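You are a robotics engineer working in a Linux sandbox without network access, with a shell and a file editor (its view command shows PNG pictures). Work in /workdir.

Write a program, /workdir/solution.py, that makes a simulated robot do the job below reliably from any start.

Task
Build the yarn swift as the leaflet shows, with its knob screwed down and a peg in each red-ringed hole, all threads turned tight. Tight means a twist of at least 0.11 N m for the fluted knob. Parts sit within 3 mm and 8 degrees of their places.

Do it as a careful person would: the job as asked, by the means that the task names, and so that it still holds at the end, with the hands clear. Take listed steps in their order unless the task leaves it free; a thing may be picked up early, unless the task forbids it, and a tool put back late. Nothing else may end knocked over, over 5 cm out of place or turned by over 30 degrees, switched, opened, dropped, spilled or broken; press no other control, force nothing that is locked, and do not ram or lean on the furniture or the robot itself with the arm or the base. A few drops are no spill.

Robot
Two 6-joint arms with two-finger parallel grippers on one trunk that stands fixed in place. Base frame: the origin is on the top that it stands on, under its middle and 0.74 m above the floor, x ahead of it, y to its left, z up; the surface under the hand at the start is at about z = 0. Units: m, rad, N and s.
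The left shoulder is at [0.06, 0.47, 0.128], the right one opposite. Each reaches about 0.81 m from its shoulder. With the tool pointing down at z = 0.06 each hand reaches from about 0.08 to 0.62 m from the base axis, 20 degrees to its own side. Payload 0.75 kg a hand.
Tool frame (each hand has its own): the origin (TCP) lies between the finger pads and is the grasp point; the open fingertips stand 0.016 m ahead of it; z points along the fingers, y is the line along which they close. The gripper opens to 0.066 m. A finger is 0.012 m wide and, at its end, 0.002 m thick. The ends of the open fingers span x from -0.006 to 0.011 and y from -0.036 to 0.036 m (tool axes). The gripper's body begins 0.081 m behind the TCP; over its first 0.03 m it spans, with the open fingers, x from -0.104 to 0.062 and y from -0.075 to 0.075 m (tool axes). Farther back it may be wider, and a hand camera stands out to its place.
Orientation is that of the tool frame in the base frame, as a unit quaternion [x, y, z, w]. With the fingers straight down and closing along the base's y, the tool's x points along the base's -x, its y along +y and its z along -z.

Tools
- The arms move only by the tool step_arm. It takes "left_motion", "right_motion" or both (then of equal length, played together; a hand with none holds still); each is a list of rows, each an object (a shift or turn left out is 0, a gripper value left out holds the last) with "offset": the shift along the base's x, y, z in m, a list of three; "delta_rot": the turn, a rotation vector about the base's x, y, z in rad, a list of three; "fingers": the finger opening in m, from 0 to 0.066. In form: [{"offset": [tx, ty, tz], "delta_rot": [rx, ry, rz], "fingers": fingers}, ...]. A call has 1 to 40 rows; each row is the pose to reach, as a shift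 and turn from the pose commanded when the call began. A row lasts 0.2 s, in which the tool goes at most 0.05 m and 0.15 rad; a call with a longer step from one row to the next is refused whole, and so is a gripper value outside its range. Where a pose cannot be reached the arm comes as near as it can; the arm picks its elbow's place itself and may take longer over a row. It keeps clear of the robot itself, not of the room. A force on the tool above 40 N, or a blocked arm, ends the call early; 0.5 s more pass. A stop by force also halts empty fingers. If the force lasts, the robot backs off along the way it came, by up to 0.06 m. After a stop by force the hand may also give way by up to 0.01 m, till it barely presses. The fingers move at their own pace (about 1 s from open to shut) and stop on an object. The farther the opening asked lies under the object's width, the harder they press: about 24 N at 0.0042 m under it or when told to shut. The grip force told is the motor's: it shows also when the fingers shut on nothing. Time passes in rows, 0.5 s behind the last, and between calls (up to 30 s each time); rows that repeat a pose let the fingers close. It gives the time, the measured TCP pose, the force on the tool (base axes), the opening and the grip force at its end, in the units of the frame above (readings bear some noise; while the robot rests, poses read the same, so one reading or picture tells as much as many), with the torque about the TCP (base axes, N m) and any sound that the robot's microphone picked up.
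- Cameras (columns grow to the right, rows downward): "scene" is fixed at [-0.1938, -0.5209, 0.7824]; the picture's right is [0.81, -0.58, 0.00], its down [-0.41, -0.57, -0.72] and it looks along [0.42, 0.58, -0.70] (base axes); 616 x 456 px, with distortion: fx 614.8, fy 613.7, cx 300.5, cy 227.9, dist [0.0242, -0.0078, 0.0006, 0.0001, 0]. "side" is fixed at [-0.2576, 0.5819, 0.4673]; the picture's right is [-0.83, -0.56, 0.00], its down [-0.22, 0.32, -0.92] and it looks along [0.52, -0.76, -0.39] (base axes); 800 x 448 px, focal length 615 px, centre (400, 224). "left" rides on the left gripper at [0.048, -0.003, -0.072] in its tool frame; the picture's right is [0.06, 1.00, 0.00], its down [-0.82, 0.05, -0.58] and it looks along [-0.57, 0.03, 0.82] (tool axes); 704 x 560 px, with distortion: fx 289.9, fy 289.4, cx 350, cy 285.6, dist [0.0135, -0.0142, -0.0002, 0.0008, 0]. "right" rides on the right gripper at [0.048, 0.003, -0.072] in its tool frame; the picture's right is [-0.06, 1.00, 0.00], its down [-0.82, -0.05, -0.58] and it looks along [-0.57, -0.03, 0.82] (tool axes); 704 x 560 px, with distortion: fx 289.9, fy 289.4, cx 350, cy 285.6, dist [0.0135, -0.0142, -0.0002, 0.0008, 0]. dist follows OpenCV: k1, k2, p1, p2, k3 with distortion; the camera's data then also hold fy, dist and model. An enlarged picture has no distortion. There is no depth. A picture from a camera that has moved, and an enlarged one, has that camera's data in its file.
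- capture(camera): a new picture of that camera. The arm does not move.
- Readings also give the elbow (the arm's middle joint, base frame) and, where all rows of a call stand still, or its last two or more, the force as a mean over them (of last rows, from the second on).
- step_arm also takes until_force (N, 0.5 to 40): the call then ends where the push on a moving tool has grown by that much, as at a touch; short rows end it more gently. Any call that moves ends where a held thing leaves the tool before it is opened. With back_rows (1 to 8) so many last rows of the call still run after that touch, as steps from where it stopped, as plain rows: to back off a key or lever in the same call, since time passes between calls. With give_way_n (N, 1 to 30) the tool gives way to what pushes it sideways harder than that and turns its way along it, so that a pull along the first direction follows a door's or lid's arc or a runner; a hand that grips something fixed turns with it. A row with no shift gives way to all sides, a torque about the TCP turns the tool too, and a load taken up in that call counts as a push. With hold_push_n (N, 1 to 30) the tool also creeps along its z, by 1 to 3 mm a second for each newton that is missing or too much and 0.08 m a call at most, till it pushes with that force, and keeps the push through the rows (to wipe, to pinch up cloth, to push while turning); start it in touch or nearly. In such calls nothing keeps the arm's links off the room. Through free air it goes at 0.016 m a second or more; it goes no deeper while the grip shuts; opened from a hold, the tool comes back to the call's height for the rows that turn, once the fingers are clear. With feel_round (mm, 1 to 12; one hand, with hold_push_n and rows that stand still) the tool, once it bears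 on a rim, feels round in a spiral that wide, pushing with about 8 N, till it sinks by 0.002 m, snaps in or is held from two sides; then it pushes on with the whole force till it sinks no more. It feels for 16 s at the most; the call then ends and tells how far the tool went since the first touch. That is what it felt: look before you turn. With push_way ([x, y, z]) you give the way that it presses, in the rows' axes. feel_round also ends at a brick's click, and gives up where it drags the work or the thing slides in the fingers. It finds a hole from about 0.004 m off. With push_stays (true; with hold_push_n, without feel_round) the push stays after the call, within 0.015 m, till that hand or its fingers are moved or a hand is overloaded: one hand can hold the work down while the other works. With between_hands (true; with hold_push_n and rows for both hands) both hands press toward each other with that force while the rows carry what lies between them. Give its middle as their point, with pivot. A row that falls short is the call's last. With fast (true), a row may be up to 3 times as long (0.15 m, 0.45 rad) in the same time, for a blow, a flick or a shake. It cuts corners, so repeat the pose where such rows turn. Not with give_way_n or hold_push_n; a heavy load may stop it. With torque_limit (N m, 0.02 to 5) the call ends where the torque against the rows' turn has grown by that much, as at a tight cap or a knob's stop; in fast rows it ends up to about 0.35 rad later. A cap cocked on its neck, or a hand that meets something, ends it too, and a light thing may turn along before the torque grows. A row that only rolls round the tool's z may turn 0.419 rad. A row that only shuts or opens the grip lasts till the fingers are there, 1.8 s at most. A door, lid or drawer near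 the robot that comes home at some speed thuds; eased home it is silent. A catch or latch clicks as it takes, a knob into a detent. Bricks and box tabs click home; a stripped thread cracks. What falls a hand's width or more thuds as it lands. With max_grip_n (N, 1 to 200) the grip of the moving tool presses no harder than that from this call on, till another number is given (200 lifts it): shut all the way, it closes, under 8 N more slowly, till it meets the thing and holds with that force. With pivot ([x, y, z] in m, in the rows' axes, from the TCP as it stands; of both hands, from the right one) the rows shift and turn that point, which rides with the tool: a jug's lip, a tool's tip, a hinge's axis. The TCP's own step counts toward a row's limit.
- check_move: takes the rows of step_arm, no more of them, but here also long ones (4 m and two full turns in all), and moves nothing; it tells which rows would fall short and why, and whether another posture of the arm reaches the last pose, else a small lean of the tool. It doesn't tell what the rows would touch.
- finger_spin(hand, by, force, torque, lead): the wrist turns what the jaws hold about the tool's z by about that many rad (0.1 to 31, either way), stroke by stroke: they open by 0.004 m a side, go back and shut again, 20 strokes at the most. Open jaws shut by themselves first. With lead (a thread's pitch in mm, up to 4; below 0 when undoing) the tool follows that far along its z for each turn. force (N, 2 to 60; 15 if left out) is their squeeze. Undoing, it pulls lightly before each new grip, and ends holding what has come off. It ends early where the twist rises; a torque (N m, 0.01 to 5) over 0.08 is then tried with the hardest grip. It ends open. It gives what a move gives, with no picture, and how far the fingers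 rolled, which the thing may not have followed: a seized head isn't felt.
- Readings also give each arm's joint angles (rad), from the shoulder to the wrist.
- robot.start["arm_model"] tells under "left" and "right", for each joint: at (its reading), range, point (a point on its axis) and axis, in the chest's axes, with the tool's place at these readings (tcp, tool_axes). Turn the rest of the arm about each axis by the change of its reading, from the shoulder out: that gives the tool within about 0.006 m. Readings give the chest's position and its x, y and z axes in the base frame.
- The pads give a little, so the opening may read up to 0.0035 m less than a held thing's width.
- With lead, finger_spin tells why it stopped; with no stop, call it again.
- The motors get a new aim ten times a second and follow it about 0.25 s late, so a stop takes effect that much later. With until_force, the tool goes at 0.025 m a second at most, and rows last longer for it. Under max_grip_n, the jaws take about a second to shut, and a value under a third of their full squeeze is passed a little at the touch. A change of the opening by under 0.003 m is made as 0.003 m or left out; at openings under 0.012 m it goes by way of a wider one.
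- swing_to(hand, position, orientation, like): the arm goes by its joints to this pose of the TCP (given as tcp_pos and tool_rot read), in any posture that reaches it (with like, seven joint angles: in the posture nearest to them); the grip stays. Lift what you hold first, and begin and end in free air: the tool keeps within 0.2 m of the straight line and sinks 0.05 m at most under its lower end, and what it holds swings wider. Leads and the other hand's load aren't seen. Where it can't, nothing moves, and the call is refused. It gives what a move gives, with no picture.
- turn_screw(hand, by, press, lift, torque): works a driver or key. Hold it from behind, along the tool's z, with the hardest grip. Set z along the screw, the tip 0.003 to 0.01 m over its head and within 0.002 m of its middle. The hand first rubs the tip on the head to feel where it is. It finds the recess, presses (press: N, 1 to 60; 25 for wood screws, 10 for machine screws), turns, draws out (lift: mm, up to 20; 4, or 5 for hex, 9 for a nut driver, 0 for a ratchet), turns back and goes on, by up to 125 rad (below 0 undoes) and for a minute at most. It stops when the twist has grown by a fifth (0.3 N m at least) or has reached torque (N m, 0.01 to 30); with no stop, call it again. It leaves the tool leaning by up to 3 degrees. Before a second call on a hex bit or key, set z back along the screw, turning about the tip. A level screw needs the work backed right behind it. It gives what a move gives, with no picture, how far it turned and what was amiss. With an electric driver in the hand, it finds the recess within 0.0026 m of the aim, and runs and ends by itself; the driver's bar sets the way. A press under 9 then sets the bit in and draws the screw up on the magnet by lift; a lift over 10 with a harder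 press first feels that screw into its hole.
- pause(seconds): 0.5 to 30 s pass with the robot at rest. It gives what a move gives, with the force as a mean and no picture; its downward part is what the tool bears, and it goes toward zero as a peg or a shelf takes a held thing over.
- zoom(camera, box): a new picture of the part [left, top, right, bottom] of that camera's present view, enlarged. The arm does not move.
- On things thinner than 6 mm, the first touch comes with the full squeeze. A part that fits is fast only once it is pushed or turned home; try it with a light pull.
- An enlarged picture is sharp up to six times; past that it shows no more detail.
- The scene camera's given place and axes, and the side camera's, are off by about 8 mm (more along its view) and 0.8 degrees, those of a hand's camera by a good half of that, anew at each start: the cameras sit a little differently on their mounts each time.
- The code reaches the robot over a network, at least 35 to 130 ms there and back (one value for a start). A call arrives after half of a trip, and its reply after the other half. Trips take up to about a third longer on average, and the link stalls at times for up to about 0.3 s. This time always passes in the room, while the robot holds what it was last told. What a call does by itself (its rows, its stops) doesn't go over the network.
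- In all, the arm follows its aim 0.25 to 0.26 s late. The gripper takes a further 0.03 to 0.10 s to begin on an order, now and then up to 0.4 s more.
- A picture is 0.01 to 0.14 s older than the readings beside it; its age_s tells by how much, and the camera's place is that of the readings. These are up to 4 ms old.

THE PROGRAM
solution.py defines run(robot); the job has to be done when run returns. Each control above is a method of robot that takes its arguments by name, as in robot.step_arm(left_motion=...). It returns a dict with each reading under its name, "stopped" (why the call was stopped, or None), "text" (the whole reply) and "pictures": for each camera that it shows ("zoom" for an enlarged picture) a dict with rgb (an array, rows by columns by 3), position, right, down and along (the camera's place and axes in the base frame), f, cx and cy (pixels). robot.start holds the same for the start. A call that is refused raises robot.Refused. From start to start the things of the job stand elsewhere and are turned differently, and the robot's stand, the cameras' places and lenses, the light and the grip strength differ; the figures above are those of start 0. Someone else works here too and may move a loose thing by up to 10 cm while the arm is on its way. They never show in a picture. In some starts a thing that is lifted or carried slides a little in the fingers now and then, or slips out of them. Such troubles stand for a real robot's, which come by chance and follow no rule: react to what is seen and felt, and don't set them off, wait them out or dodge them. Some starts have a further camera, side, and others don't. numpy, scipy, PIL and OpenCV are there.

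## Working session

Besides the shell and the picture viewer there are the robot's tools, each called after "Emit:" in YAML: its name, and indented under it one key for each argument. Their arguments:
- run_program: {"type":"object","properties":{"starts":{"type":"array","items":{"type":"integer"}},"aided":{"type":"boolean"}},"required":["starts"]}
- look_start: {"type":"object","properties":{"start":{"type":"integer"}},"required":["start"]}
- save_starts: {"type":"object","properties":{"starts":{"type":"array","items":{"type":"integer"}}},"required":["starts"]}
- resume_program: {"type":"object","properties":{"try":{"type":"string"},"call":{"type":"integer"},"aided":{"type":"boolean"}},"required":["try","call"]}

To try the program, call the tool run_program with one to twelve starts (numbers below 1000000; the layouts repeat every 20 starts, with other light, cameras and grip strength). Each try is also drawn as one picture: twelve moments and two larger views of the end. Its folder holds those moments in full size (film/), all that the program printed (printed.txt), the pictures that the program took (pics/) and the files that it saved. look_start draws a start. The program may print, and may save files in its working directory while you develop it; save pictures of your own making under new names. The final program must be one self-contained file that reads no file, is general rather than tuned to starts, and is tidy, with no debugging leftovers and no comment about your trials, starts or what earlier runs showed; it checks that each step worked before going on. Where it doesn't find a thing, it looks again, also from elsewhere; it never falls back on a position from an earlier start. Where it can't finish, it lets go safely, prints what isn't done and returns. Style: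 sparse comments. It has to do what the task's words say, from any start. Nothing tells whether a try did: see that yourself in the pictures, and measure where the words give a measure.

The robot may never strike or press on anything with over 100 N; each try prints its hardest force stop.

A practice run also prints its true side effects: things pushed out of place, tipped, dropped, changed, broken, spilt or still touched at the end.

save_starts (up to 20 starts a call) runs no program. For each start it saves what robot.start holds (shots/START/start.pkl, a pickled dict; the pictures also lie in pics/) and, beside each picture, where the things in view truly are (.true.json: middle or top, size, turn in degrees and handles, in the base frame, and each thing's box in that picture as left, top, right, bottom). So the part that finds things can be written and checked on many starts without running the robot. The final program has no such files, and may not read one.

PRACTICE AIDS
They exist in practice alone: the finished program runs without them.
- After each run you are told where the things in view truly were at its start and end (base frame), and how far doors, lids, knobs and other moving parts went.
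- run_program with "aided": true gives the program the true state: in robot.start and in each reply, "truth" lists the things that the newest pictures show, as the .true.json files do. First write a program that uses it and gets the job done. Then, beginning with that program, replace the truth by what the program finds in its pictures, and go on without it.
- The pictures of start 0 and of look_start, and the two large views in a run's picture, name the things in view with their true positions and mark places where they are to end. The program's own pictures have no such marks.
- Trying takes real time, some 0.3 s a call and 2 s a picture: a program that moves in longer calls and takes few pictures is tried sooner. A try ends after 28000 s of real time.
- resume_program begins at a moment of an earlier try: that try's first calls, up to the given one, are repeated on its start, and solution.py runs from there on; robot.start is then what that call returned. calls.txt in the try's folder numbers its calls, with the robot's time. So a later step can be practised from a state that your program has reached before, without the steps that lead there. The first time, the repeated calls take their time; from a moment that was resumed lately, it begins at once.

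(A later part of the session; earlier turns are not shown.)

```bash
cd /workdir && wc -l src/*.py && cat src/j_job.py
```

```text
  156 src/a_geom.py
  194 src/b_shape.py
   81 src/c_parts.py
  159 src/d_fit.py
  181 src/e_hand.py
  191 src/f_bench.py
  251 src/g_plan.py
  214 src/h_work.py
  300 src/i_find.py
  316 src/j_job.py
 2043 total
from i_find import *

# ---------------------------------------------------------------- the job

PITCH, STROKE = 1.25 * MM, 2.6
YAWS = np.arange(12) * 15 * DEG


class Builder(Finder):
    def __init__(self, robot):
        super().__init__(robot)
        self.drawn, self.tight, self.idle_twists = False, False, []

    def turn_cross(self, angle, hand, poses):
        bench = self.bench
        self.note('turn', angle)
        bar = min(self.bench.mounted, key=lambda bar: abs(apply(inv(bar.T) @ poses[0], TIP)[1]))
        self.straddle(hand, bar, inv(bar.T) @ poses[0], 44 * MM)
        hand.set_fingers(bar.width + 4 * MM)
        start = hand.aimed
        hand.follow([bench.spin(angle * s) @ start for s in np.r_[np.linspace(0, 1, len(poses)), [1] * 4]])
        bench.put(bench.brown, bench.spin(angle) @ bench.brown.T)
        hand.set_fingers(44 * MM)
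        self.withdraw(hand)
        self.confirm(hand, bench.brown)

    def turn_till(self, rate, enough):
        """Turns the cross as little as it takes for rate() to fall under enough, or else to its lowest."""
        bench, best = self.bench, (rate(), None)
        for angle in [side * k * 15 * DEG for k in range(1, 7) for side in (1, -1)] * bool(bench.mounted):
            if best[0] < enough:
                break
            with bench.supposing(bench.brown, bench.spin(angle) @ bench.brown.T):
                rating = rate() + 0.2 * enough
            if rating < best[0]:
                _, hand, poses = self.planner.turning(bench.mounted, angle)
                best = (rating, (angle, hand, poses)) if hand else best
        if best[1]:
            self.turn_cross(*best[1])

    def make_room(self):
        """Draws the base aside by its spindle, by no more than 4 cm, if the cross would not fit where it stands."""
        bench, base, planner = self.bench, self.bench.base, self.planner
        room = lambda: max(planner.room(*(bench.on_spindle(BAR_SEAT, yaw + k * math.pi / 2) for k in (0, 1))) for yaw in YAWS[:6])
        if self.drawn or room() > 10 * MM:
            return
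        ways = []
        for shift in lattice((-40, -40, 0), (40, 40, 0), 10):
            with bench.supposing(base, shifted(base.T, shift)):
                rim = apply(base.T, HULLS[BASE] + EZ * 6 * MM)
                on_felt = np.all(np.abs(apply(inv(bench.board.T), rim)[:, :2]) < BOARD_REACH + 10 * MM)
                if norm(shift) < 41 * MM and on_felt and clearance(rim, bench.obstacles(base)) > 6 * MM:
                    ways.append((min(room(), 30 * MM) - norm(shift) / 4, shift))
        gain, shift = max(ways, key=lambda way: way[0], default=(-math.inf, None))
        plan = planner.transfer(base, [(lambda: shifted(base.T, shift), 0)], 40 * MM) if gain > room() else NO_PLAN
        if plan.hand:
            hand = plan.hand
            self.note('draw', (shift / MM).round())
            self.straddle(hand, base, inv(base.T) @ plan.start @ plan.grip, planner.opening(base))
            hand.set_fingers(0.0)
            self.drawn, start = True, hand.pose
            gone = lambda: gap(hand.pose, start)[:3] * [1, 1, 0]
            while norm(shift - gone()) > 8 * MM and norm(gap(hand.aimed, hand.pose)[:3]) < 45 * MM:
                hand.go(shifted(hand.aimed, 0.6 * (shift - gone())), 4 * MM)
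            bench.put(base, shifted(base.T, gone()))
            hand.go(hand.pose)
            hand.set_fingers(planner.opening(base))
            self.withdraw(hand)
            self.confirm(hand, base)

    def fetch(self, thing, goals, mouth, upright=False):
        """Brings the part to a little over its mate, if need be by way of a handier spot."""
        planner, height = self.planner, mouth + 12 * MM
        if not thing.hand:
            if self.bench.mounted and thing.T[2, 3] < 40 * MM:
                self.turn_till(lambda: 30 * MM / max(planner.headroom(thing, self.bench.mounted), MM), 2.0)
            transfer = lambda: planner.transfer(thing, goals, height + 5 * MM, upright)
            if transfer().cost > 12:
                self.turn_till(lambda: transfer().cost, 12)
            if transfer().cost > 18:
                cost, plan, spot = planner.relay(thing, goals, height + 5 * MM, upright)
                if cost < transfer().cost:
                    self.take(thing, plan)
                    self.put_down(plan.hand, [spot])
            if transfer().cost == math.inf:
                raise Trouble(f'the {thing.name} is out of reach')
            self.take(thing, transfer())
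        if planner.landing(thing.hand, thing, inv(thing.hand.grip), goals, height + 5 * MM)[0] == math.inf:
            self.put_down(thing.hand)
            raise Trouble(f'the {thing.name} has to be taken differently')
        return thing.hand, self.carry(thing.hand, goals, height)

    def height_of(self, hand, thing, goal):
        """Looks how high over its place a part has come to rest."""
        thing.T = shifted(goal(), EZ * np.clip(thing.T[2, 3] - goal()[2, 3], 0, 0.03) / 2)
        if not self.bench.look(hand, thing, spread((0.3, 0.3, 7), (2, 2, 2 * thing.is_bar)))[thing].found:
            thing.on, thing.lost = None, True
            raise Trouble(f'the {thing.name} is not where it was left')
        self.note('rests', thing.T[:3, 3] - goal()[:3, 3])
        return thing.T[2, 3] - goal()[2, 3]

    def leave(self, hand, goal, mate):
        """Lets the part slide home between loose fingers, shaking it if it hangs, and checks that it has."""
        thing = hand.held
        self.let_go(hand, 4 * MM)
        thing.on = mate
        for reach in (4, 4, 6, 6):
            height = self.height_of(hand, thing, goal)
            if height < 2.5 * MM:
                break
            T = hand.aimed
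            hand.follow([shifted(T, T[:3, 1] * reach * MM * s) for s in (0.5, 1, 1, 0, -1, -1, -0.5, 0, 0)])
        if thing.shape is PEG and height > thing.slack:
            self.grasp(hand, thing, thing.T)
            raise Trouble('the peg hangs in its hole')
        hand.set_fingers(thing.width + (22 if thing.shape is PEG else 12) * MM)
        self.withdraw(hand)
        if self.height_of(hand, thing, goal) > thing.slack:
            thing.on = None
            raise Trouble(f'the {thing.name} has not gone home')

    def fit_washer(self):
        base, mouth = self.bench.base, SPINDLE_TOP - HUB_TOP
        if not self.bench.washer.hand:
            self.make_room()
        hand, goal = self.fetch(self.bench.washer, [(lambda: self.bench.on_spindle(HUB_TOP), 0)], mouth)
        self.confirm(hand, base)
        self.enter(hand, goal, mouth, base)
        self.lower(hand, goal, MM)
        self.leave(hand, goal, base)

    def fit_brown(self):
        bench, mouth = self.bench, SPINDLE_TOP - BAR_SEAT
        goals = []
        for yaw in YAWS:
            with bench.supposing(bench.brown, self.bench.on_spindle(BAR_SEAT, yaw)):
                crossed = [(lambda: self.bench.on_spindle(BAR_SEAT, yaw + math.pi / 2), 0)]
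                covered = [self.planner.headroom(part, [bench.brown]) < 16 * MM for part in (bench.pale, bench.knob)]
                cost = 12 if covered[0] else min(self.planner.transfer(bench.pale, crossed, 40 * MM).cost, 12)
            goals.append((lambda yaw=yaw: self.bench.on_spindle(BAR_SEAT, yaw), cost + 4 * covered[1] + self.planner.cramping(crossed[0][0]())))
        hand, goal = self.fetch(bench.brown, goals, mouth)
        self.confirm(hand, bench.base)
        self.enter(hand, goal, mouth, bench.base)
        self.lower(hand, goal, mouth - 12 * MM)
        self.leave(hand, goal, bench.base)

    def fit_pale(self):
        bench, mouth = self.bench, SPINDLE_TOP - BAR_SEAT - BAR_HEIGHT / 2
        crossed = lambda: self.bench.on_spindle(BAR_SEAT, yaw_of(bench.brown.T) + math.pi / 2)
        hand, goal = self.fetch(bench.pale, [(crossed, 0)], mouth)
        self.confirm(hand, bench.base)
        self.confirm(hand, bench.brown)
        self.enter(hand, goal, mouth, bench.base)
        self.lower(hand, goal, mouth - 12 * MM)
        self.leave(hand, goal, bench.brown)

    def fit_knob(self):
        bench, mouth = self.bench, SPINDLE_TOP - KNOB_SEAT
        hand, goal = self.fetch(bench.knob, [(lambda: self.bench.on_spindle(KNOB_SEAT), 0)], mouth, upright=True)
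        self.confirm(hand, bench.base)
        self.note('grip', (hand.grip[:2, 3] / MM).round(1), round(tilt_of(hand.grip @ pose(R=DOWN)) / DEG))
        if norm(hand.grip[:2, 3]) > 3.5 * MM or tilt_of(hand.grip @ pose(R=DOWN)) > 5 * DEG:
            self.put_down(hand)
            raise Trouble('the knob sits askew in the fingers')
        self.enter(hand, goal, mouth, bench.base)
        self.stroke(hand, False)
        self.confirm(hand, bench.base)
        if self.miss(hand, goal())[2] > mouth - 2 * MM:
            raise Trouble('the knob has not caught the thread')
        self.let_go(hand, 11 * MM)
        bench.knob.on = bench.base
        self.screw_down(hand)

    def stroke(self, hand, near):
        """Turns the gripped knob as far as the wrist goes; tells whether it has met resistance."""
        angle = STROKE - hand.rolled
        try:
            hand.roll(angle, PITCH * angle / (2 * math.pi), 0.07 if near else 0.13, torque_limit=0.1 if near else 0.25)
        except Trouble as stop:
            if 'torque' not in str(stop):
                raise
            return True
        if not near:
            self.idle_twists.append(hand.twist)
        return hand.twist > np.median(self.idle_twists or [0.08]) + 0.05

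    def snug(self, hand):
        """Turns on by small steps until the twist, less the wrist's friction, is well over what is asked."""
        idle, firm, twist = np.median(self.idle_twists or [0.08]), 0, 0.1
        while hand.rolled < 2.9:
            hand.roll(0.025 if twist > 0.05 else 0.07)
            twist = hand.twist - idle
            firm += twist > 0.12
            self.note('twist', twist)
            if twist > 0.21 and firm > 1 or twist > 0.3 or firm > 16:
                return True
        return False

    def screw_down(self, hand=None):
        knob, seat = self.bench.knob, lambda: self.bench.on_spindle(KNOB_SEAT)
        if hand is None:
            plan = self.planner.transfer(knob, [(lambda: knob.T, 0)], 10 * MM, upright=True)
            if plan.hand is None:
                raise Trouble('the knob is out of reach')
            hand = plan.hand
            self.straddle(hand, knob, inv(knob.T) @ plan.start @ plan.grip, knob.width + 14 * MM)
        for _ in range(16):
            hand.go(shifted(hand.aimed, EZ * 5 * MM))
            hand.roll(-STROKE - hand.rolled)
            knob.T = shifted(seat(), EZ * (knob.T[2, 3] - seat()[2, 3] - 0.5 * MM))
            if not self.bench.look(hand, knob, spread((0.3, 0.3, 2), (1, 1, 0)))[knob].found:
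                self.confirm(hand, knob)
            height = knob.T[2, 3] - seat()[2, 3]
            self.note('knob', height)
            upright = rot_between(hand.pose[:3, 2], -EZ) @ hand.pose[:3, :3]
            self.settle(hand, pose(seat()[:3, 3] + EZ * (height + 22 * MM), upright), np.zeros(3), 0.6 * MM)
            hand.set_fingers(0.0)
            near = height < 4.4 * MM
            self.tight = self.stroke(hand, near) and near and self.snug(hand)
            hand.set_fingers(knob.width + 11 * MM)
            if self.tight:
                return self.withdraw(hand)
        raise Trouble('the knob does not tighten')

    def fit_peg(self):
        bench = self.bench
        pegs = [peg for peg in bench.pegs if peg.hand] or [peg for peg in bench.pegs if not peg.on]
        holes = [(bar, end) for bar in self.bench.mounted for end in (-RING_AT, RING_AT)
                 if not any(peg.on and norm(gap(peg.T, self.bench.hole(bar, end))[:2]) < 0.02 for peg in bench.pegs)]
        goals = [(lambda hole=hole: self.bench.hole(*hole), 0) for hole in holes]
        peg = pegs[0]
        if not peg.hand:
            costs = np.array([[min(self.planner.transfer(peg, [goal], 30 * MM).cost, 20) for goal in goals] for peg in pegs])
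            order = min(permutations(range(len(pegs))), key=lambda order: costs[range(len(pegs)), order].sum())
            hardest = np.argmax([cost if cost < 20 else -1 for cost in costs[range(len(pegs)), order]])
            peg, goals = pegs[hardest], [goals[order[hardest]]]
        hand, goal = self.fetch(peg, goals, STUB)
        bar = min(holes, key=lambda hole: norm(self.bench.hole(*hole)[:3, 3] - goal()[:3, 3]))[0]
        self.confirm(hand, bar)
        self.enter(hand, goal, STUB, bar)
        if self.lower(hand, goal, 0.0) > 5 * MM and self.lower(hand, goal, 0.0) > 9 * MM:
            raise Trouble('the peg does not go in')
        self.leave(hand, goal, bar)

    def remaining(self):
        """The steps still to do, in the leaflet's order, each with its words."""
        bench = self.bench
        steps = [(bench.washer.on, self.fit_washer, 'washer on the spindle'),
                 (bench.brown.on, self.fit_brown, 'brown bar on the washer'),
                 (bench.pale.on, self.fit_pale, 'pale bar across the brown one'),
                 (bench.knob.on, self.fit_knob, 'knob on the thread'),
                 (self.tight, self.screw_down, 'knob turned tight')]
        steps += [(peg.on, self.fit_peg, 'a peg in a red-ringed hole') for peg in bench.pegs]
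        return [(step, words) for done, step, words in steps if not done]

    def recover(self):
        """After a trouble: notes what has left the fingers, and gets the hands clear."""
        reply = self.robot.pause(seconds=1.0)
        for hand in self.bench.hands:
            hand.read(reply)
            if hand.held and not hand.grips:
                hand.held.T, hand.held.lost = hand.pose @ hand.grip, True
                hand.held.hand = hand.held = None
            if hand.pose[2, 3] < 0.18 and not (hand.held and self.planner.headroom(hand.held, self.bench.mounted) < 0):
                if not hand.held:
                    hand.set_fingers(min(max(hand.width + 8 * MM, 30 * MM), OPEN))
                self.withdraw(hand)

    def start_afresh(self):
        """When a trouble comes again: empties the hands and looks everything over."""
        for hand in self.bench.hands:
            if hand.held:
                self.put_down(hand)
        self.look_over()

    def clear_away(self):
        """Puts down what is still held, and draws both hands back."""
        for hand in self.bench.hands:
            try:
                if hand.held:
                    try:
                        self.put_down(hand)
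                    except Trouble:
                        self.set_down_here(hand)
                self.park(hand)
            except (Trouble, self.robot.Refused) as trouble:
                print(f'The {hand.name} hand stays where it is: {trouble}')

    def build(self):
        troubles = []
        while len(troubles) < 30 and all(troubles.count(trouble) < 5 for trouble in troubles):
            try:
                if troubles:
                    self.recover()
                self.locate()
                for bar in (self.bench.brown, self.bench.pale):
                    if bar.lying:
                        self.tip_over(bar)
                        self.locate()
                if troubles[-2:-1] == troubles[-1:] != []:
                    self.start_afresh()
                    self.locate()
                while self.remaining():
                    self.remaining()[0][0]()
                break
            except (Trouble, self.robot.Refused) as trouble:
                print(f'Starting over from here: {trouble}')
                troubles.append((len(self.remaining()), str(trouble)))
        if self.bench.board.known:
            self.clear_away()
        for _, words in self.remaining():
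            print(f'Not done: {words}')


def run(robot):
    Builder(robot).build()
```

```bash
cd /workdir && for f in a_geom b_shape c_parts d_fit e_hand f_bench g_plan h_work i_find j_job; do echo "=== $f"; diff src_v4/$f.py src/$f.py; done
```

```text
=== a_geom
=== b_shape
=== c_parts
=== d_fit
=== e_hand
=== f_bench
18,19c18,19
<     def __init__(self, name, shape, height, width, face, tint):
<         """width: where it is gripped; face: the height of its outline from above; tint: green/red and blue/green."""
---
>     def __init__(self, name, shape, height, width, tint):
>         """width: where it is gripped; tint: the ranges of green/red and blue/green."""
21c21
<         self.face, self.tint = face * MM, np.array(tint)
---
>         self.tint = np.array(tint)
61c61
<             return spread((2 * k, 2 * k, 0.7 * k), (2 * k, 0.3 * k, k), self.T)
---
>             return spread((2 * k, 2 * k, 0.7 * k), (2 * k, 0.3 * k, k), rot(EZ * yaw_of(self.T)))
73,79c73,79
<         self.board = Thing('board', BOARD, FELT_Z, 330, 8.7, ((1.03, 1.7), (0.6, 0.96)))
<         self.base = Thing('base', BASE, SPINDLE_TOP, 8, 23, ((0.5, 0.92), (0.55, 1.0)))
<         self.washer = Thing('washer', WASHER, WASHER_HEIGHT, 30, 8, ((0.55, 1.0), (0.1, 0.6)))
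<         self.brown = Thing('brown bar', BROWN, BAR_HEIGHT, 26, 16, ((0.45, 0.745), (0.5, 0.92)))
<         self.pale = Thing('pale bar', PALE, BAR_HEIGHT, 26, 16, ((0.7, 1.03), (0.6, 0.98)))
<         self.knob = Thing('knob', KNOB, KNOB_HEIGHT, 35, 18, ((0.5, 0.9), (0.6, 0.97)))
<         self.pegs = [Thing('peg', PEG, PEG_HEIGHT, 14, 9, ((0.62, 1.08), (0.55, 1.1))) for _ in range(4)]
---
>         self.board = Thing('board', BOARD, FELT_Z, 330, ((1.03, 1.7), (0.6, 0.96)))
>         self.base = Thing('base', BASE, SPINDLE_TOP, 8, ((0.5, 0.92), (0.55, 1.0)))
>         self.washer = Thing('washer', WASHER, WASHER_HEIGHT, 30, ((0.55, 1.0), (0.1, 0.6)))
>         self.brown = Thing('brown bar', BROWN, BAR_HEIGHT, 26, ((0.45, 0.745), (0.5, 0.92)))
>         self.pale = Thing('pale bar', PALE, BAR_HEIGHT, 26, ((0.7, 1.03), (0.6, 0.98)))
>         self.knob = Thing('knob', KNOB, KNOB_HEIGHT, 35, ((0.5, 0.9), (0.6, 0.97)))
>         self.pegs = [Thing('peg', PEG, PEG_HEIGHT, 14, ((0.62, 1.08), (0.55, 1.1))) for _ in range(4)]
=== g_plan
20c20,22
<          BROWN: lattice((-175, -13, 0), (175, 13, 0), 13), PALE: lattice((-175, -13, 0), (175, 13, 0), 13)}
---
>          BROWN: lattice((-175, -13, 0), (175, 13, 16), 16), PALE: lattice((-175, -13, 0), (175, 13, 16), 16)}
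> ON_ITS_SIDE = pose((-PEG_HEIGHT / 2, 0, 9 * MM), rot(EY * math.pi / 2))
> ON_EDGE = pose((0, BAR_HEIGHT / 2, 13 * MM), rot(EX * math.pi / 2))
39c41
<         for tilt, height in product((-45, -50, 50, -55, 55, -40, 60), (68, 55, 80)):
---
>         for tilt, height in product((-40, -45, 50, -50, 55, -55, 60, 75, -75, 90, -90, 110, -110), (68, 55, 80)):
41c43
<             yield pose(np.array([2.5 * np.sign(tilt), 0, height]) * MM - R @ TIP, R), (tilt / 40) ** 2 + (height != 68)
---
>             yield pose(np.array([2.5 * np.sign(tilt), 0, height]) * MM - R @ TIP, R), min((tilt / 40) ** 2, 3) + (height != 68)
139,140c141,143
<         """Goals where the part can be put down: empty holders for a peg, else bare felt or table."""
<         board, obstacles = self.bench.board.T, self.bench.obstacles(thing)
---
>         """Goals where the part can be put down: bare felt or table, and for a peg the empty holders."""
>         board, obstacles, spots = self.bench.board.T, self.bench.obstacles(thing), []
>         attitude, yaws = np.eye(4), (90, 0, 30, -30) if thing.is_bar else (0,)
142,146c145,149
<             spots = [board @ pose(p) for p in HOLDERS]
<             return [(lambda T=T: T, 0) for T in spots if clearance(apply(T, [EZ * 0.06]), obstacles) > 0]
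<         spots = []
<         for x, y, yaw in product(np.arange(-243, 140, 27), np.arange(-378, 380, 27), (90, 0, 30, -30)[:1 + 3 * thing.is_bar]):
<             local = flat_pose((x * MM, y * MM, 0), yaw * DEG)
---
>             holders = [board @ pose(p) for p in HOLDERS]
>             spots = [(lambda T=T: T, 0) for T in holders if clearance(apply(T, [EZ * 0.06]), obstacles) > 0]
>             attitude, yaws = ON_ITS_SIDE, (130, 180, 230) * thing.lying
>         for x, y, yaw in product(np.arange(-243, 140, 27), np.arange(-378, 380, 27), yaws):
>             local = flat_pose((x * MM, y * MM, 0), yaw * DEG) @ attitude
=== h_work
87,89c87,89
<         top = apply(thing.T, np.vstack([HULLS[thing.shape], EZ * thing.height]))[:, 2].max() if not thing.is_bar else \
<             apply(thing.T, [grip[0, 3], 0, thing.height])[2]
<         over = top + 10 * MM - apply(target(), TIP)[2]
---
>         points = apply(thing.T, np.vstack([HULLS[thing.shape], EZ * thing.height]))
>         tip = apply(target(), TIP)
>         over = points[np.linalg.norm((points - tip)[:, :2], axis=1) < 50 * MM, 2].max() + 10 * MM - tip[2]
185c185
<         if thing.shape is PEG:
---
>         if thing.shape is PEG and not thing.lying:
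189c189
<         thing.T = flat_pose([*thing.T[:2, 3], goal()[2, 3]], yaw_of(thing.T))
---
>         thing.T = pose([*thing.T[:2, 3], goal()[2, 3]], rot_between(thing.T[:3, 2], goal()[:3, 2]) @ thing.T[:3, :3])
190a191,207
> 
>     def tip_over(self, bar):
>         """Lays a bar that stands on its edge flat, by a push against the top of its upper face."""
>         poses = []
>         for along, flip, tilt in product((0, 50, -50, 100, -100), (0, math.pi), (0, 20, -20)):
>             R = rot(EZ * (yaw_of(bar.T) + flip)) @ rot(-EY * tilt * DEG) @ DOWN
>             tip = apply(bar.T, [along * MM, 0, BAR_HEIGHT / 2]) + EZ * 5 * MM
>             poses.append((pose(tip - R @ TIP, R), (tilt / 25) ** 2 + (along / 60) ** 2))
>         obstacles = self.bench.obstacles(bar)
>         (cost, k), hand = min(((self.planner.best(hand, poses, OPEN, obstacles, 50 * MM), hand) for hand in self.bench.hands),
>                               key=lambda way: way[0][0])
>         if cost == math.inf:
>             raise Trouble(f'the {bar.name} is out of reach')
>         self.straddle(hand, bar, inv(bar.T) @ poses[k][0], 42 * MM)
>         hand.go(shifted(hand.aimed, -unit(bar.T[:3, 2] * [1, 1, 0]) * 45 * MM), 5 * MM)
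>         self.withdraw(hand)
>         bar.lost = True
=== i_find
5c5,9
< ON_ITS_SIDE = pose((-PEG_HEIGHT / 2, 0, 9 * MM), rot(EY * math.pi / 2))
---
> Attitude = namedtuple('Attitude', 'T face yaws')
> upright = lambda face, yaws=(0,): Attitude(np.eye(4), face * MM, yaws)
> BAR_ATTITUDES = [upright(16, np.arange(0, 180, 1.5)), Attitude(ON_EDGE, 26 * MM, np.arange(0, 360, 2))]
> ATTITUDES = {BOARD: [upright(8.7, range(-30, 31))], BASE: [upright(23)], WASHER: [upright(8)], KNOB: [upright(18)],
>              BROWN: BAR_ATTITUDES, PALE: BAR_ATTITUDES, PEG: [Attitude(ON_ITS_SIDE, 9 * MM, range(0, 360, 6)), upright(98)]}
20c24
<     def matches(self, thing, attitude, yaws):
---
>     def matches(self, thing, attitude):
22,24c26,28
<         points, tangents, _ = thing.shape.edges(apply(inv(attitude), EZ), (16 if thing.shape is BOARD else 9 if thing.shape is BASE else 5) * MM)
<         points, tangents = apply(attitude, points), tangents @ attitude[:3, :3].T
<         keep = (np.abs(points[:, 2] - thing.face) < 5.5 * MM) & (np.abs(tangents[:, 2]) < 0.5)
---
>         points, tangents, _ = thing.shape.edges(apply(inv(attitude.T), EZ), {BOARD: 16, BASE: 9}.get(thing.shape, 5) * MM)
>         points, tangents = apply(attitude.T, points), tangents @ attitude.T[:3, :3].T
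>         keep = (np.abs(points[:, 2] - attitude.face) < 5.5 * MM) & (np.abs(tangents[:, 2]) < 0.5)
30c34
<         for yaw in yaws:
---
>         for yaw in np.array(attitude.yaws) * DEG:
46,47c50,51
<     points[:, 2] = thing.shape.top(attitude, points)
<     points = points[np.abs(points[:, 2] - thing.face) < 9 * MM - 2 * MM * (thing.shape is not PEG)]
---
>     points[:, 2] = thing.shape.top(attitude.T, points)
>     points = points[np.abs(points[:, 2] - attitude.face) < 9 * MM - 2 * MM * (thing.shape is not PEG)]
58c62
<         for match in Overhead(picture, FELT_Z).matches(bench.board, np.eye(4), np.arange(-30, 31) * DEG)[:3]:
---
>         for match in Overhead(picture, FELT_Z).matches(bench.board, *ATTITUDES[BOARD])[:3]:
74,76c78,80
<         plane = np.c_[np.ones(len(points)), points[:, :2]]
<         z, *slope = linprog(plane.mean(0), -plane, points[:, 2] - ground, bounds=[(0, 1), (-0.4, 0.4), (-0.4, 0.4)]).x
<         return pose([*T[:2, 3], z], rot_between(unit([*slope, 1]), EZ) @ T[:3, :3])
---
>         plane = np.c_[np.ones(len(points)), points[:, :2], -points[:, :2]]
>         z, *slope = linprog(plane.mean(0) + 1e-3, -plane, points[:, 2] - ground, bounds=[(-1, 1)] + [(0, 0.4)] * 4).x
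>         return pose([*T[:2, 3], z], rot_between(unit([*np.subtract(slope[:2], slope[2:]), 1]), EZ) @ T[:3, :3])
98c102
<     def strays(self, thing, picture):
---
>     def strays(self, thing, attitude, picture):
100,101d103
<         attitude = ON_ITS_SIDE if thing.shape is PEG else np.eye(4)
<         yaws = np.arange(0, 180, 1.5) if thing.is_bar else np.arange(0, 360, 6) if thing.shape is PEG else [0]
103c105
<         for match in Overhead(picture, FELT_Z + thing.face).matches(thing, attitude, np.array(yaws) * DEG)[:40]:
---
>         for match in Overhead(picture, FELT_Z + attitude.face).matches(thing, attitude)[:40]:
105c107
<                 seen, level = match[:3, 3], match[2, 3]
---
>                 seen, ground = match[:3, 3], FELT_Z
107,109c109,111
<                     at = shifted(match, (eye - seen) * (level - seen[2]) / (eye[2] - seen[2]))
<                     T = self.resting(thing, at @ attitude, under_cross)
<                     level = (T @ inv(attitude))[2, 3] + thing.face
---
>                     at = shifted(match, (eye - seen) * (ground - FELT_Z) / (eye[2] - seen[2]))
>                     T = self.resting(thing, at @ attitude.T, under_cross)
>                     ground = (T @ inv(attitude.T))[2, 3]
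111c113
<                 if level < 0.085 and free > min(thing.height, thing.width) / 4 and all(norm(gap(T, P)) > MM for P in poses):
---
>                 if ground < 0.07 and free > min(thing.height, thing.width) / 4 and all(norm(gap(T, P)) > MM for P in poses):
113c115
<         return poses[:16 if thing.shape is PEG else 8]
---
>         return poses[:16 if attitude.T is ON_ITS_SIDE else 8]
125a128
>         usual = ATTITUDES[thing.shape][0]
127,131c130,135
<             return [Guess(T, None, 1.25) for T in [last] + self.strays(thing, picture)]
<         for T in self.strays(thing, picture):
<             unlikely = thing.shape is PEG or T[2, 3] > FELT_Z + 6 * MM and not thing.is_bar
<             weight = (0.8 if self.wary else 0.95) if unlikely or thing.is_bar else 1.0
<             guesses += [Guess(T, None, weight)] + [Guess(T @ END_FOR_END, None, weight)] * (thing.shape is PEG)
---
>             return [Guess(T, None, 1.25) for T in [last] + self.strays(thing, usual, picture)]
>         for attitude in ATTITUDES[thing.shape][:1 if last is None else 2]:
>             for T in self.strays(thing, attitude, picture):
>                 doubtful = thing.shape is PEG or thing.is_bar or T[2, 3] > FELT_Z + 6 * MM
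>                 weight = 1.0 if not doubtful else 0.8 if self.wary else 0.95
>                 guesses += [Guess(T, None, weight)] + [Guess(T @ END_FOR_END, None, weight)] * (attitude.T is ON_ITS_SIDE)
165c169
<         points = np.outer(np.arange(30, 90, 6), EZ * MM) if thing.shape is PEG else face_points(thing, np.eye(4))
---
>         points = np.outer(np.arange(30, 90, 6), EZ * MM) if thing.shape is PEG else face_points(thing, ATTITUDES[thing.shape][0])
=== j_job
291c291
<         while [left for left, _ in troubles].count(len(self.remaining())) < 10 and len(troubles) < 40:
---
>         while len(troubles) < 30 and all(troubles.count(trouble) < 5 for trouble in troubles):
295a296,299
>                 for bar in (self.bench.brown, self.bench.pale):
>                     if bar.lying:
>                         self.tip_over(bar)
>                         self.locate()
```

```bash
cd /workdir && cat src/a_geom.py src/b_shape.py src/c_parts.py
```

```text
import math
from collections import namedtuple
from contextlib import contextmanager
from itertools import permutations, product

import cv2
import numpy as np
from scipy import ndimage
from scipy.optimize import linprog
from scipy.spatial import ConvexHull
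from scipy.spatial.transform import Rotation

MM = 1e-3
DEG = math.pi / 180
EX, EY, EZ = np.eye(3)


# ---------------------------------------------------------------- geometry

def norm(v):
    return float(np.linalg.norm(v))


def unit(v):
    v = np.asarray(v, float)
    return v / max(norm(v), 1e-12)


def wrap(angle, period=2 * math.pi):
    return (angle + period / 2) % period - period / 2


def heading(angle):
    return np.array([math.cos(angle), math.sin(angle), 0.0])


def rot(w):
    return cv2.Rodrigues(np.array(w, float))[0]


def rotvec(R):
    w = 0.5 * np.array([R[2, 1] - R[1, 2], R[0, 2] - R[2, 0], R[1, 0] - R[0, 1]])
    s, c = norm(w), 0.5 * (R[0, 0] + R[1, 1] + R[2, 2] - 1)
    if c < -0.9:
        return Rotation.from_matrix(R).as_rotvec()
    return w * (math.atan2(s, c) / s if s > 1e-12 else 1.0)


def rot_between(a, b):
    axis = np.cross(a, b)
    return rot(unit(axis) * math.atan2(norm(axis), np.dot(a, b)))


def pose(p=(0, 0, 0), R=None):
    T = np.eye(4)
    T[:3, 3] = p
    if R is not None:
        T[:3, :3] = R
    return T


def flat_pose(p, yaw=0.0):
    return pose(p, rot(EZ * yaw))


def inv(T):
    return np.linalg.inv(T)


def apply(T, P):
    return np.asarray(P, float) @ T[:3, :3].T + T[:3, 3]


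def moved(T, d):
    """T shifted by d[:3] and turned by d[3:] about its own origin, in the outer axes."""
    return pose(T[:3, 3] + d[:3], rot(d[3:]) @ T[:3, :3])


def shifted(T, d):
    return pose(T[:3, 3] + d, T[:3, :3])


def gap(A, B):
    """The d with moved(B, d) == A."""
    return np.r_[A[:3, 3] - B[:3, 3], rotvec(A[:3, :3] @ B[:3, :3].T)]


def yaw_of(T):
    return math.atan2(T[1, 0], T[0, 0])


def tilt_of(T):
    return math.acos(np.clip(T[2, 2], -1, 1))


def turn_about(axis, a, b):
    """The angle that turns a toward b about the axis."""
    return math.atan2(np.linalg.det([axis, a, b]), a @ b - (a @ axis) * (b @ axis))


class Chain:
    """Kinematics of one arm: shoulder yaw and pitch, elbow, and a wrist whose three axes meet."""
    JOINTS = [0, 1, 3, 4, 5, 6]

    def __init__(self, model, chest):
        pick = lambda key: np.array(model[key], float)[self.JOINTS]
        self.q0, self.limits = pick('at'), pick('range')
        self.points = pick('point') + chest
        self.axes = np.array([unit(a) for a in pick('axis')])
        u, _, vt = np.linalg.svd(np.array(model['tool_axes'], float).T)
        self.tool = pose(np.array(model['tcp']) + chest, u @ vt)
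        self.sense = np.sign(self.axes[5] @ self.tool[:3, 2])
        self.shoulder, elbow, wrist = self.points[[1, 2, 4]]
        self.wrist = apply(inv(self.tool), wrist)
        self.lengths = norm(elbow - self.shoulder), norm(wrist - elbow)
        self.straight = self.q0[2] - turn_about(self.axes[2], elbow - self.shoulder, wrist - elbow)

    def frames(self, q):
        R, p = np.eye(3), np.zeros(3)
        points, axes = np.empty((6, 3)), np.empty((6, 3))
        for i in range(6):
            points[i], axes[i] = R @ self.points[i] + p, R @ self.axes[i]
            R = R @ rot(self.axes[i] * (q[i] - self.q0[i]))
            p = points[i] - R @ self.points[i]
        return pose(p, R) @ self.tool, points, axes

    def forward(self, q):
        return self.frames(q)[0]

    def jacobian(self, q):
        T, points, axes = self.frames(q)
        return T, np.vstack([np.cross(axes, T[:3, 3] - points).T, axes.T])

    def stretch(self, T):
        return norm(apply(T, self.wrist) - self.shoulder)

    def inverse(self, goal):
        """Joint angles for this pose with the elbow up, or None."""
        a, b = self.lengths
        reach = apply(goal, self.wrist) - self.shoulder
        cosine = (reach @ reach - a * a - b * b) / (2 * a * b)
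        if abs(cosine) > 0.999:
            return None
        q = self.q0.copy()
        q[2] = self.straight + math.acos(cosine)
        q[0] += turn_about(self.axes[0], self.points[4] - self.shoulder, reach)
        _, points, axes = self.frames(q)
        q[1] += turn_about(axes[1], points[4] - self.shoulder, reach)
        for joint, column in ((3, 2), (4, 2), (5, 0)):
            T, _, axes = self.frames(q)
            q[joint] = wrap(q[joint] + turn_about(axes[joint], T[:3, column], goal[:3, column]))
        return self.polish(goal, q)

    def polish(self, goal, q):
        T, J = self.jacobian(q)
        return q + np.linalg.solve(J.T @ J + 1e-6 * np.eye(6), J.T @ gap(goal, T))
from a_geom import *


# ---------------------------------------------------------------- shapes

class Shape:
    """Convex solids, which hide things, and the edges that show in a picture. Built in mm."""

    def __init__(self):
        self.solids, self.lines, self.circles, self.walls = [], [], [], []

    def box(self, low, high, edges=True):
        low, high = np.array(low) * MM, np.array(high) * MM
        self.solids.append(np.vstack([np.c_[np.eye(3), high], np.c_[-np.eye(3), -low]]))
        if edges:
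            self.outline([(x, y, high[2] / MM) for x, y in self.corners(low / MM, high / MM)])
            self.outline([(x, y, low[2] / MM) for x, y in self.corners(low / MM, high / MM)])
            for x, y in self.corners(low / MM, high / MM):
                self.line((x, y, low[2] / MM), (x, y, high[2] / MM))
        return self

    def hull(self, points):
        planes = ConvexHull(np.array(points) * MM).equations * [1, 1, 1, -1]
        self.solids.append(np.unique(planes.round(7), axis=0))
        return self

    @staticmethod
    def corners(low, high):
        return [(low[0], low[1]), (high[0], low[1]), (high[0], high[1]), (low[0], high[1])]

    def line(self, a, b, density=1.0):
        self.lines.append((np.array(a) * MM, np.array(b) * MM, density))
        return self

    def outline(self, points, density=1.0):
        for a, b in zip(points, points[1:] + points[:1]):
            self.line(a, b, density)
        return self

    def circle(self, centre, radius, density=1.0):
        self.circles.append((np.array(centre) * MM, radius * MM, density))
        return self

    def lathe(self, profile, density=1.0):
        """A turned body about z; the profile lists (radius, height) upward."""
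        angle = np.arange(14) * 2 * math.pi / 14
        for (r0, z0), (r1, z1) in zip(profile, profile[1:]):
            if z1 > z0:
                nr, nz = unit([z1 - z0, r0 - r1])
                self.walls.append((r0 * MM, z0 * MM, r1 * MM, z1 * MM, nr, nz, density))
                reach = (nr * r0 * math.cos(math.pi / 14) + nz * z0) * MM
                sides = np.c_[nr * np.cos(angle), nr * np.sin(angle), [nz] * 14, [reach] * 14]
                self.solids.append(np.vstack([sides, [0, 0, 1, z1 * MM], [0, 0, -1, -z0 * MM]]))
        return self

    def edges(self, eye, spacing):
        """Points on the edges as seen from the eye, their tangents and the numbers of their curves."""
        lines = list(self.lines)
        for r0, z0, r1, z1, nr, nz, density in self.walls:
            c = (nr * r0 + nz * (z0 - eye[2])) / (nr * math.hypot(eye[0], eye[1]) + 1e-9)
            for side in (-1, 1):
                out = heading(math.atan2(eye[1], eye[0]) + side * math.acos(np.clip(c, -1, 1)))
                lines.append((r0 * out + z0 * EZ, r1 * out + z1 * EZ, density * (abs(c) < 0.95)))
        points, tangents, curves = [], [], []
        for k, (a, b, density) in enumerate(lines):
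            n = int(norm(b - a) * density / spacing + 0.5)
            points.append(a + np.outer((np.arange(n) + 0.5) / max(n, 1), b - a))
            tangents.append(np.tile(unit(b - a), (n, 1)))
            curves.append(np.full(n, k))
        for k, (centre, radius, density) in enumerate(self.circles):
            n = max(8, int(2 * math.pi * radius * density / spacing))
            t = (np.arange(n) + 0.5) * 2 * math.pi / n
            points.append(centre + radius * np.c_[np.cos(t), np.sin(t), 0 * t])
            tangents.append(np.c_[-np.sin(t), np.cos(t), 0 * t])
            curves.append(np.full(n, len(lines) + k))
        return np.vstack(points), np.vstack(tangents), np.concatenate(curves)

    def hides(self, points, eye, margin=-0.15 * MM):
        hidden = np.zeros(len(points), bool)
        for planes in self.solids:
            room = planes[:, 3] + margin - points @ planes[:, :3].T
            rate = (eye - points) @ planes[:, :3].T
            t = room / np.where(np.abs(rate) < 1e-12, 1e-12, rate)
            enter = np.where(rate <= -1e-12, t, 0).max(1)
            leave = np.where(rate > -1e-12, t, 1).min(1)
            hidden |= np.maximum(enter, 0) < np.minimum(leave, 1)
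        return hidden

    def top(self, T, points):
        """Standing at T, how high it reaches over each of these places; 0 beside it."""
        highest = np.zeros(len(points))
        for planes in self.solids:
            normals = planes[:, :3] @ T[:3, :3].T
            rate = np.where(np.abs(normals[:, 2]) < 1e-9, 1e-9, normals[:, 2])
            z = (planes[:, 3] + normals @ T[:3, 3] - points[:, :2] @ normals[:, :2].T) / rate
            high, low = np.where(rate > 0, z, np.inf).min(1), np.where(rate < 0, z, -np.inf).max(1)
            highest = np.maximum(highest, np.where(high > low, high, 0))
        return highest

    def distance(self, points):
        """A lower bound on each point's distance from the solids."""
        return np.min([(points @ s[:, :3].T - s[:, 3]).max(1) for s in self.solids], axis=0)


class Picture:
    def __init__(self, data):
        self.rgb = np.ascontiguousarray(data['rgb'][:, :, :3])
        self.height, self.width = self.rgb.shape[:2]
        self.f = np.array([data['f'], data.get('fy', data['f'])])
        self.centre = np.array([data['cx'], data['cy']]) - 0.5
        self.dist = np.array(data['dist'], float) if data.get('dist') is not None else np.zeros(5)
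        u, _, vt = np.linalg.svd(np.array([data['right'], data['down'], data['along']], float).T)
        self.given = pose(data['position'], u @ vt)
        self.pose = self.given
        self.cache = {}

    def pixels(self, P):
        """Where points given in the camera's frame show; far outside for those out of view."""
        z = np.maximum(P[..., 2], 1e-4)
        x, y = P[..., 0] / z, P[..., 1] / z
        r2 = np.minimum(x * x + y * y, 3.0)
        k1, k2, p1, p2, k3 = self.dist
        k = 1 + r2 * (k1 + r2 * (k2 + r2 * k3))
        xc, yc = np.clip(x, -2, 2), np.clip(y, -2, 2)
        u = x * k + 2 * p1 * xc * yc + p2 * (r2 + 2 * xc * xc)
        v = y * k + p1 * (r2 + 2 * yc * yc) + 2 * p2 * xc * yc
        return np.stack([u, v], -1) * self.f + self.centre

    def project(self, P):
        return self.pixels(apply(inv(self.pose), P))

    def inside(self, uv, border=3):
        return ((uv[..., 0] > border) & (uv[..., 0] < self.width - 1 - border) &
                (uv[..., 1] > border) & (uv[..., 1] < self.height - 1 - border))

    def smooth(self, sigma):
        if sigma not in self.cache:
            self.cache[sigma] = cv2.GaussianBlur(self.rgb.astype(np.float32), (0, 0), sigma)
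        return self.cache[sigma]

    def sample(self, uv, sigma=0.8):
        uv = uv.astype(np.float32)
        return cv2.remap(self.smooth(sigma), uv[..., 0], uv[..., 1], cv2.INTER_LINEAR,
                         borderMode=cv2.BORDER_REPLICATE)

    def find_edges(self, uv, normal, step):
        """Along each normal: the offset of the likeliest edge in pixels, its strength, and whether glare may hide it."""
        along = np.c_[-normal[:, 1], normal[:, 0]]
        s = np.arange(-9, 10) * step * 0.6
        grid = (uv[:, None, None] + s[None, :, None, None] * normal[:, None, None] +
                (np.array([-1.2, 0, 1.2]) * step)[None, None, :, None] * along[:, None, None])
        colour = self.sample(grid.reshape(len(uv), -1, 2), 0.7 * step).reshape(len(uv), -1, 3, 3).mean(2)
        level = colour.mean((1, 2))[:, None] + 30
        change = colour[:, 2:] - colour[:, :-2]
        grey = change.mean(2, keepdims=True)
        g = np.linalg.norm(grey + 2.0 * (change - grey), axis=2) / level
        a, b, c = g[:, :-2], g[:, 1:-1], g[:, 2:]
        offset = s[2:-2] + 0.3 * step * (a - c) / np.minimum(a - 2 * b + c, -1e-9) * ((b > a) & (b >= c))
        strength = np.where((b > a) & (b >= c), b / (b + 0.08), 0)
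        best = np.argmax(strength * np.exp(-0.5 * (offset / (2.5 * step)) ** 2), axis=1)
        rows = np.arange(len(uv))
        return offset[rows, best], strength[rows, best], colour[:, 5:-5].max(2).min(1) > 240

    def edge_maps(self, blur):
        """At half size."""
        if 'edges' not in self.cache:
            self.cache['edges'] = edge_channels(cv2.resize(self.smooth(0.8), None, fx=0.5, fy=0.5, interpolation=cv2.INTER_AREA))
        if ('edges', blur) not in self.cache:
            self.cache['edges', blur] = soften(self.cache['edges'], blur)
        return self.cache['edges', blur]


def edge_channels(image):
    """For eight directions: how strong an edge of that direction is at each pixel."""
    grey = image.mean(2, keepdims=True)
    image = grey + 2.0 * (image - grey)
    gx, gy = (cv2.Sobel(image, -1, *d, scale=0.25) for d in ((1, 0), (0, 1)))
    xx, yy, xy = (gx * gx).sum(2), (gy * gy).sum(2), (gx * gy).sum(2)
    size = np.sqrt(xx + yy) / (cv2.blur(grey, (7, 7)) + 30)
    size = size ** 2 / (size ** 2 + 0.2 ** 2)
    double = np.arctan2(2 * xy, xx - yy)
    return [size * np.maximum(np.cos(double - k * math.pi / 4), 0) ** 3 for k in range(8)]


def soften(channels, blur):
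    reach = np.ones((2 * int(blur / 4) + 1,) * 2, np.uint8)
    maps = [cv2.GaussianBlur(cv2.dilate(m.astype(np.float32), reach), (0, 0), 0.3 + blur / 4) for m in channels]
    maps = np.array([m - 0.6 * cv2.blur(m, (int(11 + 3 * blur),) * 2) for m in maps])
    maps[:, [0, -1]] = maps[:, :, [0, -1]] = 0.05
    return maps


def direction_of(du, dv):
    return np.round(np.arctan2(dv, du) * 8 / math.pi).astype(int) % 8
from b_shape import *

# ---------------------------------------------------------------- the kit (origins at the middle of the underside)

FELT_Z = 9 * MM
HUB_TOP, SPINDLE_TOP = 34 * MM, 70 * MM
WASHER_HEIGHT, BAR_HEIGHT, KNOB_HEIGHT, STUB, PEG_HEIGHT = 8 * MM, 16 * MM, 21 * MM, 14 * MM, 104 * MM
RING_AT, OTHER_HOLES = 125 * MM, (95 * MM, 155 * MM)
BAR_SEAT = HUB_TOP + WASHER_HEIGHT
KNOB_SEAT = BAR_SEAT + BAR_HEIGHT
BOARD_REACH = np.array([165, 260]) * MM
HOLDERS = np.array([(x, y, 11) for y in (230, -230) for x in (-55, 35)]) * MM


def base_shape():
    shape = Shape().lathe([(70, 0), (70, 18), (64, 24), (22, 24), (17, 34)])
    shape.lathe([(4, 34), (4, 69), (3, 70)], 2)
    for r, z, density in ((70, 10, 0.5), (70, 18, 1), (64, 24, 1), (22, 24, 1), (17, 34, 1), (3, 70, 2)):
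        shape.circle((0, 0, z), r, density)
    return shape


def washer_shape():
    shape = Shape().lathe([(15, 0), (15, 8)])
    return shape.circle((0, 0, 8), 15).circle((0, 0, 0), 15, 0.5).circle((0, 0, 8), 4.5, 2)


def bar_shape(notch_up):
    notch, top = 13.6, 15.8
    plain, cut = (0.2, top) if notch_up else (top, 0.2)
    shape = Shape().box((-175, -13, 0.2), (-notch, 13, top), False).box((notch, -13, 0.2), (175, 13, top), False)
    shape.box((-20, -13, min(plain, 8)), (20, 13, max(plain, 8)), False)
    side = [(-175, plain), (175, plain), (175, cut), (notch, cut), (notch, 8), (-notch, 8), (-notch, cut), (-175, cut)]
    for (x0, z0), (x1, z1) in zip(side, side[1:] + side[:1]):
        for y in (-13, 13):
            shape.line((x0, y, z0), (x1, y, z1), 0.5 if abs(x1 - x0) > 50 else 1.5)
        shape.line((x0, -13, z0), (x0, 13, z0), 1.5)
    shape.circle((0, 0, 8 if notch_up else top), 4.6, 2)
    for end in (-1, 1):
        for x, z, r in ((95, top, 4.9), (155, top, 4.9), (125, 16.3, 10.4), (125, 16.3, 5.75)):
            shape.circle((end * x, 0, z), r, 1.5)
    return shape


def knob_shape():
    shape = Shape().lathe([(12, 0), (17, 4), (17, 14)], 0.5).lathe([(16.5, 14), (16.5, 16.6), (14.9, 19.2)], 0.5)
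    return shape.circle((0, 0, 19.2), 14.9, 1.2).circle((0, 0, 16.6), 16.5).circle((0, 0, 4), 17, 0.8)


def peg_shape():
    shape = Shape().lathe([(4.3, 0), (4.3, 14)])
    shape.lathe([(9.5, 14), (9.5, 17.3), (7, 21.5), (7, 89), (9, 94), (9, 99), (5, 104)])
    for z, r, density in ((104, 5, 1), (99, 9, 0.5), (94, 9, 0.5), (17.3, 9.5, 0.7), (14, 9.5, 0.7)):
        shape.circle((0, 0, z), r, density)
    return shape


def board_shape():
    shape = Shape().box((-165, -260, 0), (165, 260, 8), False)
    shape.outline([(x, y, 8.7) for x, y in Shape.corners((-161, -256), (161, 256))], 0.5)
    for x, y, _ in HOLDERS / MM:
        shape.box((x - 14.9, y - 14.9, 9), (x + 14.9, y + 14.9, 24.9))
    return shape


def fingers_shape(opening):
    """In the tool's frame."""
    shape = Shape()
    for side in (-1, 1):
        at = lambda x, y, z: (x + 3, side * (y + opening / 2 / MM - 0.15), z)
        shape.line(at(5.1, 0, 16), at(-5.1, 0, 16), 3)
        shape.line(at(5.1, 1.1, 16), at(13.2, 19.4, -24)).line(at(-5.1, 0, 16), at(-19.4, 4.1, -24))
        shape.hull([at(*p) for p in ((5.1, 0, 16), (-5.1, 0, 16), (5.1, 1.1, 16), (-5.1, 1.1, 16), (13.2, 19.4, -24),
                                     (13.2, 4.1, -24), (-19.4, 4.1, -24), (-19.4, 19.4, -24))])
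        shape.hull([at(x, y, z) for x, z in ((9, -24), (-20, -24), (20, -40), (-28, -42), (24, -56), (-24, -75))
                    for y in (4, 30)])
    return shape


BASE, WASHER, KNOB, PEG, BOARD = base_shape(), washer_shape(), knob_shape(), peg_shape(), board_shape()
BROWN, PALE = bar_shape(True), bar_shape(False)
```

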